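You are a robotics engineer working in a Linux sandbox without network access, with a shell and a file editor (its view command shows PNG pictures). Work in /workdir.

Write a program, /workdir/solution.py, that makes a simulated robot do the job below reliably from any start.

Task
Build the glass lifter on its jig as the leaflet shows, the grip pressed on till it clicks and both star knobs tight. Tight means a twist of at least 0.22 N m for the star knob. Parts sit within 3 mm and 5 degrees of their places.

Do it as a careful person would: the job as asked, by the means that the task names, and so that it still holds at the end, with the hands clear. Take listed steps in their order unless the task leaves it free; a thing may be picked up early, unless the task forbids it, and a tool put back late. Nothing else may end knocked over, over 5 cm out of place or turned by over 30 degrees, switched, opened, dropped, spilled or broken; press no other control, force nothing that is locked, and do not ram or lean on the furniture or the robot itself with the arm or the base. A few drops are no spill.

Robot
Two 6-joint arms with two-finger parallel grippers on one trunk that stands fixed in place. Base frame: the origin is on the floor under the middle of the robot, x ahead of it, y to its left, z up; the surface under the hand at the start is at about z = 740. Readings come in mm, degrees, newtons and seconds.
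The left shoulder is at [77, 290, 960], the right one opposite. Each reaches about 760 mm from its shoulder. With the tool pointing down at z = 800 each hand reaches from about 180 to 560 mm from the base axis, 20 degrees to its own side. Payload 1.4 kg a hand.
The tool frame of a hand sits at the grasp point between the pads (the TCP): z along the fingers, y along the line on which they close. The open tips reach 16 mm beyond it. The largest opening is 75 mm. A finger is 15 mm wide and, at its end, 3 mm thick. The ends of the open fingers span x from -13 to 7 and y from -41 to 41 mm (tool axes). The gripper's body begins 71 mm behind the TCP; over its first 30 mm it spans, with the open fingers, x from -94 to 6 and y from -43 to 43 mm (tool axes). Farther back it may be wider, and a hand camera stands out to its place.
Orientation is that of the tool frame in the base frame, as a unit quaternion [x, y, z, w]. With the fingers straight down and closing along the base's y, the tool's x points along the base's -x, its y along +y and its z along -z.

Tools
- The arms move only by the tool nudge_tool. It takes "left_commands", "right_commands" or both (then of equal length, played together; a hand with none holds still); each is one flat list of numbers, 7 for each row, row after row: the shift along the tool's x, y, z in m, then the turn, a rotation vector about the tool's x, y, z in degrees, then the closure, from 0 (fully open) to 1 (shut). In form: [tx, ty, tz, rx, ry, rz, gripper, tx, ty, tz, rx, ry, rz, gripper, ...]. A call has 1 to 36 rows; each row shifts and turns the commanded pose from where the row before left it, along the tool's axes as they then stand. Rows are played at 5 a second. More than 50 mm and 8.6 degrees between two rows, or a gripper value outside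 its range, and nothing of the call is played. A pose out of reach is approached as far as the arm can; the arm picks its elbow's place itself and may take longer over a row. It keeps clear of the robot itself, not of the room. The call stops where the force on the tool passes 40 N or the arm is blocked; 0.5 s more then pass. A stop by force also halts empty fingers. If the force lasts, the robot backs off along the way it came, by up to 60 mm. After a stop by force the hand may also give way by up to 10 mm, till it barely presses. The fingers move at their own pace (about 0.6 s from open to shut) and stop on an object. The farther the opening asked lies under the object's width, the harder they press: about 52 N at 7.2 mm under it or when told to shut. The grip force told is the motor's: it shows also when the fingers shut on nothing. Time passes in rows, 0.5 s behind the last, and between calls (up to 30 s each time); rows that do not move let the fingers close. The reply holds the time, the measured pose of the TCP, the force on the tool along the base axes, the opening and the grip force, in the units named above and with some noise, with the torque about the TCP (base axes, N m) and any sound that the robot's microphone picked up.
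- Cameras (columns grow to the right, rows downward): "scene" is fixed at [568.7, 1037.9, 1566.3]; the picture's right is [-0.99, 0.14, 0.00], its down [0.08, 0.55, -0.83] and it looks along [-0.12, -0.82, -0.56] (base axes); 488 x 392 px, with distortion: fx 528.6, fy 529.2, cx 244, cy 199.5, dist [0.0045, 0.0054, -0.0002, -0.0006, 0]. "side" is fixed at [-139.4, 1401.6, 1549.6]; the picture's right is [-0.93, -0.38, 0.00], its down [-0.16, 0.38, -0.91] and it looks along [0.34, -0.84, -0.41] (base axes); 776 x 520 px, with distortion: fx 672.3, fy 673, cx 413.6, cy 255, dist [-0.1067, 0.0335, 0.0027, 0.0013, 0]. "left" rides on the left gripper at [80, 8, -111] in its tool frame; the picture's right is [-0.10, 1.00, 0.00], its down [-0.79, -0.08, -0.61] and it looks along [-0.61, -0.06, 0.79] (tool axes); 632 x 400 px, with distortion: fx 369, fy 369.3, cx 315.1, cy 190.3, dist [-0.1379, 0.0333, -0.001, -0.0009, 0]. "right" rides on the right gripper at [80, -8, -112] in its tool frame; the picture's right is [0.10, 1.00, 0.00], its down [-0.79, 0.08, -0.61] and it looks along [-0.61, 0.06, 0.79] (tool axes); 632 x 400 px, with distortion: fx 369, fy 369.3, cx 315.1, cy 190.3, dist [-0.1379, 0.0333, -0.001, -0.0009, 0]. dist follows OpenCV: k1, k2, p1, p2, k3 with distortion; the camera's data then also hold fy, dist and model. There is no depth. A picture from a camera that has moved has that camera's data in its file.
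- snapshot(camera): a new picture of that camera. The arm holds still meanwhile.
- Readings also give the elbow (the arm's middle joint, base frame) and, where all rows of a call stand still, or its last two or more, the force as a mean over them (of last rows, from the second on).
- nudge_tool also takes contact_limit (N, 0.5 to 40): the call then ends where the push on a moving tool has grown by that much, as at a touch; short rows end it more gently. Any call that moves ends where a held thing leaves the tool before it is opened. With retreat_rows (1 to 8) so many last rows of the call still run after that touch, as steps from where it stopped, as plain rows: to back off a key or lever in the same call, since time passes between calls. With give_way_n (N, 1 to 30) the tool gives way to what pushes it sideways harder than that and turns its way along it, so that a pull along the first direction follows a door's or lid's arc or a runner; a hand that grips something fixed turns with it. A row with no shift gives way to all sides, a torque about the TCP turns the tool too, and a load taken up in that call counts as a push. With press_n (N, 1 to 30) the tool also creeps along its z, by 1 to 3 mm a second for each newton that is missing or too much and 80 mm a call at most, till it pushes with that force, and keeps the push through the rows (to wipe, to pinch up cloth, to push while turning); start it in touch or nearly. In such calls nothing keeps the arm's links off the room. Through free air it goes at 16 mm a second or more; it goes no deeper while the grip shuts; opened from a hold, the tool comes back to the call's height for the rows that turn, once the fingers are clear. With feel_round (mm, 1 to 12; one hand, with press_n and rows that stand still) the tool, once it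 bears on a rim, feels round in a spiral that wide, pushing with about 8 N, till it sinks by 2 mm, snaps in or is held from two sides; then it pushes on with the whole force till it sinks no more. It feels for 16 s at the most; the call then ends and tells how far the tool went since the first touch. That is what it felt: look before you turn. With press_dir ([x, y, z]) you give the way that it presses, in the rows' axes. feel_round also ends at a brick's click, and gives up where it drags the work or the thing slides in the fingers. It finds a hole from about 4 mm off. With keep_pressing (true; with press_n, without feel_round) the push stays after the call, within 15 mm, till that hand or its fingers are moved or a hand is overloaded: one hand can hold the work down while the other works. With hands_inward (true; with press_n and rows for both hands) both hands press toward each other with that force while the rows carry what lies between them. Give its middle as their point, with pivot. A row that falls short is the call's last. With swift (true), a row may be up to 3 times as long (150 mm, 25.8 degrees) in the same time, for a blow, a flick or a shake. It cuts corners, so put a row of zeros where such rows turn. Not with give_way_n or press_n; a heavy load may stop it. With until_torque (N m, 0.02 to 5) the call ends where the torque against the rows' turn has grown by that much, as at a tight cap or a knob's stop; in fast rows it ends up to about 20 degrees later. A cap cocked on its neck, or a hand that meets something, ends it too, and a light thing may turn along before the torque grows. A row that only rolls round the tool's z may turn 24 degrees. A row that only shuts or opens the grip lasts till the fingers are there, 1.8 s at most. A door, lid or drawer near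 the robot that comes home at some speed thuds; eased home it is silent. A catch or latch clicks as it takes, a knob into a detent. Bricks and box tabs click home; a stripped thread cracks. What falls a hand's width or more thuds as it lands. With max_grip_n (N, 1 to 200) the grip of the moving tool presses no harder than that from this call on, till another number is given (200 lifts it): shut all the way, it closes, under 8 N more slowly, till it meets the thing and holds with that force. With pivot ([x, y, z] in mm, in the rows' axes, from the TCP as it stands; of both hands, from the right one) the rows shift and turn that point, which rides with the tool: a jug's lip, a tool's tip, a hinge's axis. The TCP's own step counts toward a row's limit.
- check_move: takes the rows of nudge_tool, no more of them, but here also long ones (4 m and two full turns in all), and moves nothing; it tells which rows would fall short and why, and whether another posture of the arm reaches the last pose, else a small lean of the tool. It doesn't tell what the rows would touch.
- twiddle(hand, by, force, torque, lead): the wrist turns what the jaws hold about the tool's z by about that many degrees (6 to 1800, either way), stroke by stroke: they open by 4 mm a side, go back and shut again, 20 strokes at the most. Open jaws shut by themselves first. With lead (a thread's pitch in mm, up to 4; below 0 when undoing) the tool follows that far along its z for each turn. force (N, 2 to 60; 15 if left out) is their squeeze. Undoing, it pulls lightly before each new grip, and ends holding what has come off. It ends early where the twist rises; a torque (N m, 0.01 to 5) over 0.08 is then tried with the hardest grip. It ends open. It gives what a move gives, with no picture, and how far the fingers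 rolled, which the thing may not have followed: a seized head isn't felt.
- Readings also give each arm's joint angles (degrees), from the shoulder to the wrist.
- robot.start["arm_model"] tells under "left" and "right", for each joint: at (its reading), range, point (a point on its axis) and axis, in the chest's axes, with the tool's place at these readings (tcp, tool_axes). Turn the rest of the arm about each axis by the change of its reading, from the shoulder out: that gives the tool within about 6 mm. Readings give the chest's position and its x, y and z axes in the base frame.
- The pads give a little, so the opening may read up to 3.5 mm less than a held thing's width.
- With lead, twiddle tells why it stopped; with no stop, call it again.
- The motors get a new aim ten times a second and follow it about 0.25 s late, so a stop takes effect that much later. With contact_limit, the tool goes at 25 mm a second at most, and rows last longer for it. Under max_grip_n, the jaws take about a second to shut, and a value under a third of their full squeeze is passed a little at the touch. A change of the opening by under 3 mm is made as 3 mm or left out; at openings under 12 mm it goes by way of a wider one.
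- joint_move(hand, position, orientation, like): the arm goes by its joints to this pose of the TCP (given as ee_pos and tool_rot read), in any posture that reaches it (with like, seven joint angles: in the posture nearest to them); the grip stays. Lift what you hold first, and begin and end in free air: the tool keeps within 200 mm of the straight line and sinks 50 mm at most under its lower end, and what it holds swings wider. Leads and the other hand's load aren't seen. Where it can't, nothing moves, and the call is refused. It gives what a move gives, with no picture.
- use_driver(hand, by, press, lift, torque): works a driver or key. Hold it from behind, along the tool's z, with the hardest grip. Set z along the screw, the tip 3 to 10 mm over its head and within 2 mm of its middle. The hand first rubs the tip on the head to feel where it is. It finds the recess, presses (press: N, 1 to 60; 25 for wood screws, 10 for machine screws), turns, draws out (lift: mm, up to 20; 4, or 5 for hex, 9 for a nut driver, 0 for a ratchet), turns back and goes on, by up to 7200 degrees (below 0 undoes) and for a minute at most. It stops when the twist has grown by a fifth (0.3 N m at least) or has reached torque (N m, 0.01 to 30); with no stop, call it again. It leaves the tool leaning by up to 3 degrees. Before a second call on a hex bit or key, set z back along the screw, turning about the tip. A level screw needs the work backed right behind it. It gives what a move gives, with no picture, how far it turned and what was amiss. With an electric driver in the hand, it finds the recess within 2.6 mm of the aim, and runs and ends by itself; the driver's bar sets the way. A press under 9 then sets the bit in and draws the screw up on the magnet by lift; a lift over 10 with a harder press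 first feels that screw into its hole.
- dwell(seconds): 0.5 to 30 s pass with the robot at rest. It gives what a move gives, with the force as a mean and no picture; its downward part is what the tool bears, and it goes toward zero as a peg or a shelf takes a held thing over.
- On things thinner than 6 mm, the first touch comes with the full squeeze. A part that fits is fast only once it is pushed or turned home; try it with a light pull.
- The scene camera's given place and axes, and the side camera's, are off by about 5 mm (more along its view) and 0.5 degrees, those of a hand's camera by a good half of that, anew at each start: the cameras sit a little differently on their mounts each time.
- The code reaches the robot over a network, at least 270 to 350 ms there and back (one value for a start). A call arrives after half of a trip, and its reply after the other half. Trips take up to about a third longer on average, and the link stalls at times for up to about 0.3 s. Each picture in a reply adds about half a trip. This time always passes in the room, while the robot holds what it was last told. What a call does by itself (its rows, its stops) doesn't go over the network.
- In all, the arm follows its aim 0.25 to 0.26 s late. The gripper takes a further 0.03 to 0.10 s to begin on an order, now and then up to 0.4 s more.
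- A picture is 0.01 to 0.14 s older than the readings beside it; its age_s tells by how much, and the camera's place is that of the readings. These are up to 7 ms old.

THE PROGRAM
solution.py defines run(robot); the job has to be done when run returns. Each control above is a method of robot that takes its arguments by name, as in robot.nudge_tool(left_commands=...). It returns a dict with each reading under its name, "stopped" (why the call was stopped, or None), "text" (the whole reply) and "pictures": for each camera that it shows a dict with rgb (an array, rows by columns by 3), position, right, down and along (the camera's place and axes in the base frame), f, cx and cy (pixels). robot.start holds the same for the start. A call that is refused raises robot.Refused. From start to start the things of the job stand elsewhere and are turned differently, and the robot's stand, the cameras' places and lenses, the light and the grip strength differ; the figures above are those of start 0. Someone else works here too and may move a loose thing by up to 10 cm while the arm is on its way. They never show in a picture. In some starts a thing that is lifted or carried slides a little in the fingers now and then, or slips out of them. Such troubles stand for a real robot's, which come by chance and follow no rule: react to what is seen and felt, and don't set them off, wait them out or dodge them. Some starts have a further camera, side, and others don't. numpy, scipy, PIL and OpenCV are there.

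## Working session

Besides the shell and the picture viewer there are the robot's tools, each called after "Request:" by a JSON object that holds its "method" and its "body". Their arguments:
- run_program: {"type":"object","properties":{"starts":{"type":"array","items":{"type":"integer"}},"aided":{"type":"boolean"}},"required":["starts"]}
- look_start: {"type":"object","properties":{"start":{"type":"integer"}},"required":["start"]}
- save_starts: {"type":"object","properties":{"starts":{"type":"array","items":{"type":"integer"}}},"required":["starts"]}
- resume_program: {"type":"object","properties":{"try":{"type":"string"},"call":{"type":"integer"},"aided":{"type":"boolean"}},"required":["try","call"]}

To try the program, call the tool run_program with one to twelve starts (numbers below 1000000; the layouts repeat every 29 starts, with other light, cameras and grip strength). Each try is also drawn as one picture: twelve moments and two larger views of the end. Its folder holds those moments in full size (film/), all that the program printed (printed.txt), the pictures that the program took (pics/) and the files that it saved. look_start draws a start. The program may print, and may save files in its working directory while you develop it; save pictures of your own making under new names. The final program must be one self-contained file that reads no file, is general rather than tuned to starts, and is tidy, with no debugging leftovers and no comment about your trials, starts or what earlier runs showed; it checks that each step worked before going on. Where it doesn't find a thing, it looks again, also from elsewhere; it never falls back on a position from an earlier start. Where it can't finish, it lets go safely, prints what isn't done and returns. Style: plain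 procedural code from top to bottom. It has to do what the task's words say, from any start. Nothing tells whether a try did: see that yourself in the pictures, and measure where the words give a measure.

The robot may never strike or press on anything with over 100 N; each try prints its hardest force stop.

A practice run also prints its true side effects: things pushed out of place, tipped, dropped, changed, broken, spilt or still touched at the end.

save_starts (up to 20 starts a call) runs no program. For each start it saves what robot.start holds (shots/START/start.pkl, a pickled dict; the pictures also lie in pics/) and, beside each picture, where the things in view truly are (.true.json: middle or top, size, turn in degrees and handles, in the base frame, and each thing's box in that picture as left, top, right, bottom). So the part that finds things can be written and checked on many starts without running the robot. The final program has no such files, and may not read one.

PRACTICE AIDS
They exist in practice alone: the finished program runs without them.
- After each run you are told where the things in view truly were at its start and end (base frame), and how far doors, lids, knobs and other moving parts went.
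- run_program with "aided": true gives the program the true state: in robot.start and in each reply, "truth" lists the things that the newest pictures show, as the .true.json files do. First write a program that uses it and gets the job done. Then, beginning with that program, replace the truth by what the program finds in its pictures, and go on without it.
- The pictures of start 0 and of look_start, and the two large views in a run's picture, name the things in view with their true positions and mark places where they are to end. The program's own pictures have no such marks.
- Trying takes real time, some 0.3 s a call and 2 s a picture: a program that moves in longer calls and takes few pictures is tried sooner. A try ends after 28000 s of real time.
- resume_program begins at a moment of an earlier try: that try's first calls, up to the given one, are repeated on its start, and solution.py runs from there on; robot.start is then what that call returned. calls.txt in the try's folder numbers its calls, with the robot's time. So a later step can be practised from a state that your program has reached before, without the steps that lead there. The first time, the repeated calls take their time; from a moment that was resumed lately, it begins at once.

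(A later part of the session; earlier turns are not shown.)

Request:
{"method": "run_program", "body": {"starts": [253,254,255,256,257,258,259,260,261,262]}}

```text
start 253: the program ran to its end; ended at 1553 s after 555 calls; force stops 0; side effects: none; picture: runs/043_start253/film.png
truly, at the start (base frame, mm): suction pad middle [290.0, 219.0, 763.0], turned 33.0 degrees; coil spring middle [351.0, 115.0, 747.0], turned 14.0 degrees; suction pad middle [303.0, -451.0, 763.0], turned -92.0 degrees; coil spring middle [348.0, -341.0, 747.0], turned 114.0 degrees; lifter body middle [293.0, -96.0, 766.0], turned -85.0 degrees; handle grip middle [691.0, -360.0, 747.0], turned 125.0 degrees; star knob middle [538.0, 244.0, 749.0], turned -156.0 degrees; star knob middle [503.0, -370.0, 749.0], turned 128.0 degrees; leaflet middle [706.0, -3.0, 873.0], turned -98.0 degrees
truly, at the end (base frame, mm): suction pad middle [453.0, 47.0, 776.0], turned 86.0 degrees; coil spring middle [454.0, 40.0, 766.0], turned 38.0 degrees; suction pad middle [456.0, -206.0, 776.0], turned -93.0 degrees; coil spring middle [455.0, -199.0, 766.0], turned 110.0 degrees; lifter body middle [455.0, -80.0, 785.0], turned -89.0 degrees; handle grip middle [455.0, -80.0, 805.0], turned -89.0 degrees; star knob middle [453.0, 40.0, 794.0], turned 160.0 degrees; star knob middle [456.0, -200.0, 794.0], turned 93.0 degrees
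The glass lifter is built: the grip has clicked and both knobs are tight.

start 254: the program ran to its end; ended at 1687 s after 645 calls; force stops 0; side effects: none; picture: runs/043_start254/film.png
truly, at the start (base frame, mm): suction pad middle [441.0, 258.0, 763.0], turned -115.0 degrees; coil spring middle [709.0, 219.0, 747.0], turned -161.0 degrees; suction pad middle [341.0, -305.0, 763.0], turned -15.0 degrees; coil spring middle [579.0, -326.0, 747.0], turned 76.0 degrees; lifter body middle [335.0, -43.0, 766.0], turned 82.0 degrees; handle grip middle [622.0, -180.0, 747.0], turned 72.0 degrees; star knob middle [543.0, 227.0, 749.0], turned -95.0 degrees; star knob middle [455.0, -336.0, 749.0], turned -110.0 degrees
truly, at the end (base frame, mm): suction pad middle [503.0, 97.0, 775.0], turned 86.0 degrees; coil spring middle [501.0, 91.0, 766.0], turned 180.0 degrees; suction pad middle [504.0, -155.0, 775.0], turned -90.0 degrees; coil spring middle [503.0, -148.0, 766.0], turned 74.0 degrees; lifter body middle [503.0, -29.0, 785.0], turned 90.0 degrees; handle grip middle [503.0, -29.0, 805.0], turned 90.0 degrees; star knob middle [502.0, 91.0, 794.0], turned -138.0 degrees; star knob middle [504.0, -149.0, 794.0], turned 166.0 degrees
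The glass lifter is built: the grip has clicked and both knobs are tight.

start 255: the program ran to its end; ended at 1822 s after 635 calls; force stops 0; side effects: none; picture: runs/043_start255/film.png
truly, at the start (base frame, mm): suction pad middle [659.0, 152.0, 763.0], turned -73.0 degrees; coil spring middle [557.0, 165.0, 747.0], turned 152.0 degrees; suction pad middle [478.0, -416.0, 763.0], turned 138.0 degrees; coil spring middle [333.0, -368.0, 747.0], turned -93.0 degrees; lifter body middle [324.0, 76.0, 766.0], turned 87.0 degrees; handle grip middle [637.0, -485.0, 747.0], turned 72.0 degrees; star knob middle [425.0, 189.0, 749.0], turned -76.0 degrees; star knob middle [365.0, -202.0, 749.0], turned -50.0 degrees
truly, at the end (base frame, mm): suction pad middle [505.0, -4.0, 775.0], turned 90.0 degrees; coil spring middle [503.0, -10.0, 766.0], turned 168.0 degrees; suction pad middle [506.0, -257.0, 775.0], turned -92.0 degrees; coil spring middle [505.0, -252.0, 766.0], turned -104.0 degrees; lifter body middle [505.0, -131.0, 785.0], turned 90.0 degrees; handle grip middle [505.0, -131.0, 805.0], turned 90.0 degrees; star knob middle [505.0, -11.0, 794.0], turned -129.0 degrees; star knob middle [506.0, -251.0, 794.0], turned -51.0 degrees
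Not finished: a knob does not come tight. Not mounted: none of the parts found.

start 256: the program ran to its end; ended at 1293 s after 483 calls; force stops 0; side effects: none; picture: runs/043_start256/film.png
truly, at the start (base frame, mm): suction pad middle [392.0, 311.0, 763.0], turned 158.0 degrees; coil spring middle [569.0, 325.0, 747.0], turned 134.0 degrees; suction pad middle [356.0, -355.0, 763.0], turned -33.0 degrees; coil spring middle [577.0, -75.0, 747.0], turned 57.0 degrees; lifter body middle [297.0, -86.0, 766.0], turned -90.0 degrees; handle grip middle [493.0, -463.0, 747.0], turned -167.0 degrees; star knob middle [592.0, 185.0, 749.0], turned -172.0 degrees; star knob middle [361.0, -493.0, 749.0], turned 58.0 degrees
truly, at the end (base frame, mm): suction pad middle [456.0, 46.0, 775.0], turned 90.0 degrees; coil spring middle [456.0, 41.0, 766.0], turned 132.0 degrees; suction pad middle [456.0, -208.0, 775.0], turned -92.0 degrees; coil spring middle [454.0, -201.0, 766.0], turned 22.0 degrees; lifter body middle [456.0, -81.0, 785.0], turned -90.0 degrees; handle grip middle [456.0, -81.0, 805.0], turned -90.0 degrees; star knob middle [454.0, 51.0, 799.0], turned 178.0 degrees; star knob middle [456.0, -201.0, 794.0], turned 37.0 degrees
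Not finished: a knob cannot be found. Not mounted: knob.

start 257: the program ran to its end; ended at 1591 s after 584 calls; force stops 0; side effects: none; picture: runs/043_start257/film.png
truly, at the start (base frame, mm): suction pad middle [464.0, 317.0, 763.0], turned 91.0 degrees; coil spring middle [530.0, 118.0, 747.0], turned 44.0 degrees; suction pad middle [371.0, -498.0, 763.0], turned -64.0 degrees; coil spring middle [627.0, -229.0, 747.0], turned -132.0 degrees; lifter body middle [342.0, -162.0, 766.0], turned -89.0 degrees; handle grip middle [647.0, -416.0, 747.0], turned 49.0 degrees; star knob middle [592.0, 113.0, 749.0], turned -37.0 degrees; star knob middle [490.0, -402.0, 749.0], turned -48.0 degrees
truly, at the end (base frame, mm): suction pad middle [504.0, -4.0, 775.0], turned 88.0 degrees; coil spring middle [505.0, -10.0, 766.0], turned 42.0 degrees; suction pad middle [506.0, -257.0, 775.0], turned -92.0 degrees; coil spring middle [505.0, -250.0, 766.0], turned -147.0 degrees; lifter body middle [505.0, -130.0, 785.0], turned -90.0 degrees; handle grip middle [505.0, -130.0, 805.0], turned 90.0 degrees; star knob middle [504.0, -10.0, 794.0], turned -92.0 degrees; star knob middle [506.0, -251.0, 794.0], turned -98.0 degrees
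The glass lifter is built: the grip has clicked and both knobs are tight.

start 258: the program ran to its end; ended at 1571 s after 565 calls; force stops 0; side effects: none; picture: runs/043_start258/film.png
truly, at the start (base frame, mm): suction pad middle [481.0, 386.0, 763.0], turned -25.0 degrees; coil spring middle [648.0, 33.0, 747.0], turned -57.0 degrees; suction pad middle [441.0, -430.0, 763.0], turned -89.0 degrees; coil spring middle [355.0, -346.0, 747.0], turned 4.0 degrees; lifter body middle [356.0, -145.0, 766.0], turned -93.0 degrees; handle grip middle [569.0, -340.0, 747.0], turned 1.0 degrees; star knob middle [556.0, 172.0, 749.0], turned -66.0 degrees; star knob middle [710.0, -339.0, 749.0], turned 140.0 degrees
truly, at the end (base frame, mm): suction pad middle [505.0, 45.0, 775.0], turned 89.0 degrees; coil spring middle [504.0, 38.0, 766.0], turned -116.0 degrees; suction pad middle [505.0, -208.0, 775.0], turned -91.0 degrees; coil spring middle [505.0, -203.0, 766.0], turned 3.0 degrees; lifter body middle [506.0, -81.0, 785.0], turned -90.0 degrees; handle grip middle [506.0, -81.0, 805.0], turned 90.0 degrees; star knob middle [505.0, 38.0, 794.0], turned -112.0 degrees; star knob middle [505.0, -201.0, 794.0], turned 52.0 degrees
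The glass lifter is built: the grip has clicked and both knobs are tight.

start 259: the program ran to its end; ended at 1409 s after 501 calls; force stops 0; side effects: none; picture: runs/043_start259/film.png
truly, at the start (base frame, mm): suction pad middle [311.0, 270.0, 763.0], turned 85.0 degrees; coil spring middle [434.0, 321.0, 747.0], turned -82.0 degrees; suction pad middle [375.0, -255.0, 763.0], turned -100.0 degrees; coil spring middle [423.0, -380.0, 747.0], turned -92.0 degrees; lifter body middle [307.0, 11.0, 766.0], turned -91.0 degrees; handle grip middle [519.0, -360.0, 747.0], turned -16.0 degrees; star knob middle [554.0, 190.0, 749.0], turned 108.0 degrees; star knob middle [682.0, -298.0, 749.0], turned 38.0 degrees; leaflet middle [722.0, 131.0, 873.0], turned -83.0 degrees
truly, at the end (base frame, mm): suction pad middle [453.0, 147.0, 775.0], turned 86.0 degrees; coil spring middle [452.0, 140.0, 766.0], turned -85.0 degrees; suction pad middle [455.0, -106.0, 775.0], turned -91.0 degrees; coil spring middle [453.0, -99.0, 766.0], turned -94.0 degrees; lifter body middle [453.0, 21.0, 785.0], turned -89.0 degrees; handle grip middle [453.0, 21.0, 805.0], turned 90.0 degrees; star knob middle [453.0, 141.0, 794.0], turned 72.0 degrees; star knob middle [455.0, -99.0, 794.0], turned 7.0 degrees
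The glass lifter is built: the grip has clicked and both knobs are tight.

start 260: the program ran to its end; ended at 1356 s after 480 calls; force stops 0; side effects: none; picture: runs/043_start260/film.png
truly, at the start (base frame, mm): suction pad middle [336.0, 422.0, 763.0], turned -121.0 degrees; coil spring middle [306.0, 278.0, 747.0], turned -126.0 degrees; suction pad middle [256.0, -300.0, 763.0], turned -118.0 degrees; coil spring middle [355.0, -381.0, 747.0], turned -19.0 degrees; lifter body middle [271.0, -27.0, 766.0], turned -78.0 degrees; handle grip middle [479.0, -354.0, 747.0], turned 11.0 degrees; star knob middle [407.0, 297.0, 749.0], turned -68.0 degrees; star knob middle [500.0, 4.0, 749.0], turned -35.0 degrees
truly, at the end (base frame, mm): suction pad middle [404.0, 147.0, 775.0], turned 88.0 degrees; coil spring middle [402.0, 140.0, 766.0], turned -122.0 degrees; suction pad middle [405.0, -106.0, 775.0], turned -91.0 degrees; coil spring middle [404.0, -100.0, 766.0], turned -19.0 degrees; lifter body middle [404.0, 21.0, 785.0], turned -90.0 degrees; handle grip middle [404.0, 21.0, 805.0], turned 90.0 degrees; star knob middle [403.0, 141.0, 794.0], turned -114.0 degrees; star knob middle [405.0, -99.0, 794.0], turned -73.0 degrees
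The glass lifter is built: the grip has clicked and both knobs are tight.

start 261: the program ran to its end; ended at 1611 s after 593 calls; force stops 0; side effects: none; picture: runs/043_start261/film.png
truly, at the start (base frame, mm): suction pad middle [486.0, 279.0, 763.0], turned 152.0 degrees; coil spring middle [663.0, -29.0, 747.0], turned 39.0 degrees; suction pad middle [426.0, -283.0, 763.0], turned -28.0 degrees; coil spring middle [581.0, -114.0, 747.0], turned 134.0 degrees; lifter body middle [362.0, -1.0, 766.0], turned -95.0 degrees; handle grip middle [637.0, -402.0, 747.0], turned 67.0 degrees; star knob middle [606.0, 180.0, 749.0], turned -167.0 degrees; star knob middle [481.0, -453.0, 749.0], turned 27.0 degrees
truly, at the end (base frame, mm): suction pad middle [505.0, 97.0, 775.0], turned 89.0 degrees; coil spring middle [504.0, 89.0, 766.0], turned 89.0 degrees; suction pad middle [504.0, -156.0, 775.0], turned -90.0 degrees; coil spring middle [503.0, -151.0, 766.0], turned 134.0 degrees; lifter body middle [504.0, -30.0, 785.0], turned -91.0 degrees; handle grip middle [504.0, -30.0, 805.0], turned 90.0 degrees; star knob middle [505.0, 90.0, 794.0], turned 145.0 degrees; star knob middle [504.0, -150.0, 794.0], turned -54.0 degrees
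The glass lifter is built: the grip has clicked and both knobs are tight.

start 262: the program ran to its end; ended at 1381 s after 481 calls; force stops 0; side effects: none; picture: runs/043_start262/film.png
truly, at the start (base frame, mm): suction pad middle [370.0, 319.0, 763.0], turned 58.0 degrees; coil spring middle [212.0, 263.0, 747.0], turned -41.0 degrees; suction pad middle [288.0, -269.0, 763.0], turned 2.0 degrees; coil spring middle [272.0, -393.0, 747.0], turned 162.0 degrees; lifter body middle [263.0, 14.0, 766.0], turned -99.0 degrees; handle grip middle [516.0, -210.0, 747.0], turned 118.0 degrees; star knob middle [531.0, 152.0, 749.0], turned -173.0 degrees; star knob middle [370.0, -429.0, 749.0], turned 107.0 degrees; leaflet middle [690.0, 65.0, 873.0], turned -94.0 degrees
truly, at the end (base frame, mm): suction pad middle [405.0, 95.0, 775.0], turned 89.0 degrees; coil spring middle [404.0, 89.0, 766.0], turned 3.0 degrees; suction pad middle [407.0, -157.0, 775.0], turned -93.0 degrees; coil spring middle [407.0, -151.0, 766.0], turned 161.0 degrees; lifter body middle [406.0, -31.0, 785.0], turned -90.0 degrees; handle grip middle [406.0, -31.0, 805.0], turned -90.0 degrees; star knob middle [405.0, 88.0, 794.0], turned 72.0 degrees; star knob middle [407.0, -151.0, 794.0], turned 101.0 degrees
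The glass lifter is built: the grip has clicked and both knobs are tight.
```

```bash
cd /workdir; for s in 255 256; do echo == $s; awk '$4=="snapshot"{printf "%s@%s ",$1,int($2)} $4=="joint_move"{printf "J%s ",$1}' runs/043_start$s/calls.txt | tr ' ' '\n' | tail -42 | tr '\n' ' '; echo; ls runs/043_start$s/pics/*.png | tail -34 | xargs -n1 basename | sed 's/.png//' | tr '\n' ' '; echo; done; tail -60 runs/043_start255/calls.txt | awk '{if(p)printf "%s:%.1f ",$1,$2-p; p=$2}'
```

```text
== 255
387@1089 392@1110 405@1143 407@1146 415@1161 417@1167 420@1173 424@1179 429@1190 432@1197 434@1199 439@1211 442@1227 451@1252 460@1275 467@1295 476@1318 482@1337 489@1358 495@1377 501@1395 509@1417 515@1436 521@1455 530@1478 535@1495 540@1513 547@1533 553@1552 558@1568 564@1587 570@1606 575@1623 580@1640 585@1657 591@1676 596@1693 601@1711 606@1728 615@1752 620@1770 625@1787 
480_left 483_left 485_left 490_left 493_right 503_right 512_right 519_right 529_right 535_right 542_right 549_right 555_right 563_right 569_right 576_right 585_right 590_right 595_right 603_right 609_right 614_right 620_right 626_right 632_right 637_right 642_right 648_right 653_right 659_right 664_right 673_right 678_right 683_right 
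== 256
346@931 348@934 356@950 358@955 361@961 365@966 370@978 373@984 376@988 381@1000 384@1006 391@1016 394@1020 399@1033 402@1039 406@1045 408@1047 413@1059 416@1065 419@1070 423@1075 428@1087 430@1094 433@1107 436@1120 439@1134 442@1147 444@1152 446@1157 449@1168 452@1178 454@1182 457@1196 460@1209 463@1222 465@1229 468@1239 471@1250 473@1256 476@1266 479@1276 482@1286 
425_left 430_left 433_left 440_left 443_left 449_left 452_left 456_left 458_left 463_left 466_left 469_left 473_left 479_left 481_left 484_right 487_left 490_right 494_left 496_left 498_left 501_right 504_left 506_left 509_right 513_left 516_right 518_right 521_left 524_right 526_right 529_left 533_right 536_left 
577:5.9 578:1.4 579:6.0 580:0.3 581:3.7 582:5.9 583:1.4 584:6.0 585:0.4 586:2.2 587:2.9 588:5.9 589:1.4 590:5.9 591:0.3 592:3.8 593:5.8 594:1.5 595:5.9 596:0.4 597:3.7 598:5.8 599:1.5 600:5.9 601:0.5 602:3.9 603:5.9 604:1.4 605:5.9 606:0.3 607:2.3 608:1.4 609:1.5 610:1.5 611:3.0 612:6.3 613:1.6 614:5.9 615:0.3 616:3.9 617:5.9 618:1.5 619:5.8 620:0.4 621:3.7 622:5.9 623:1.5 624:5.9 625:0.3 626:2.3 627:1.5 628:1.4 629:3.0 630:5.9 631:2.0 632:5.8 633:1.9 634:3.7 635:6.7 
```

View /workdir/runs/043_start256/film.png

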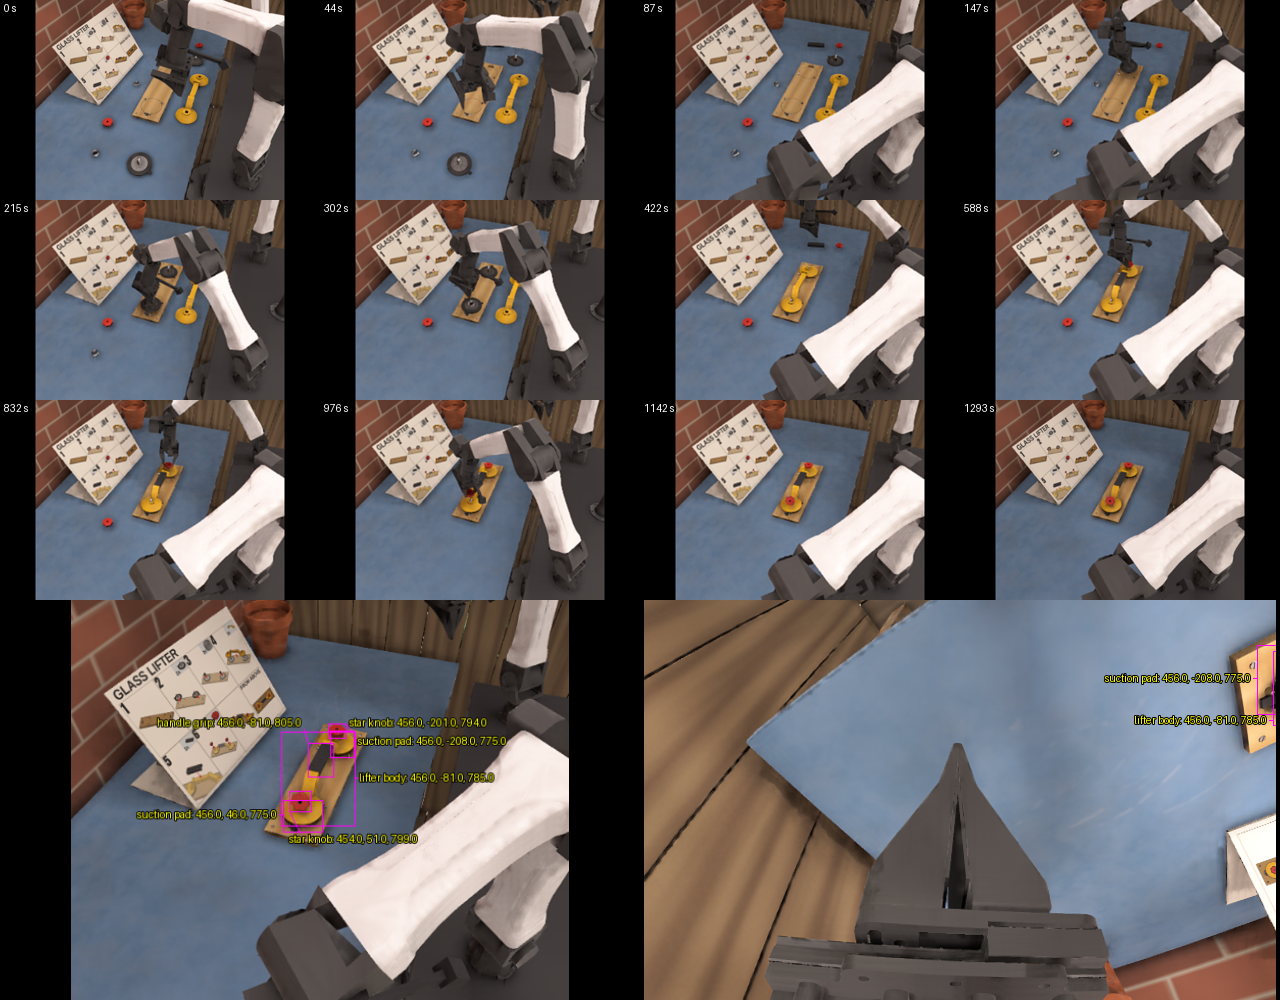

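```bash
cd /workdir && python -m py_compile solution.py && wc -l solution.py && grep -c '#D' solution.py; grep -n 'open(\|truth\|pickle\|imwrite\|np.load' solution.py | head; ls -d */ | head -50; diff -rq src src_043
```

```text
2555 solution.py
0
__pycache__/
pics/
runs/
shots/
src/
src_022/
src_023/
src_026/
src_027/
src_028/
src_034/
src_036/
src_037/
src_040/
src_041/
src_043/
start0/
tmp/
```

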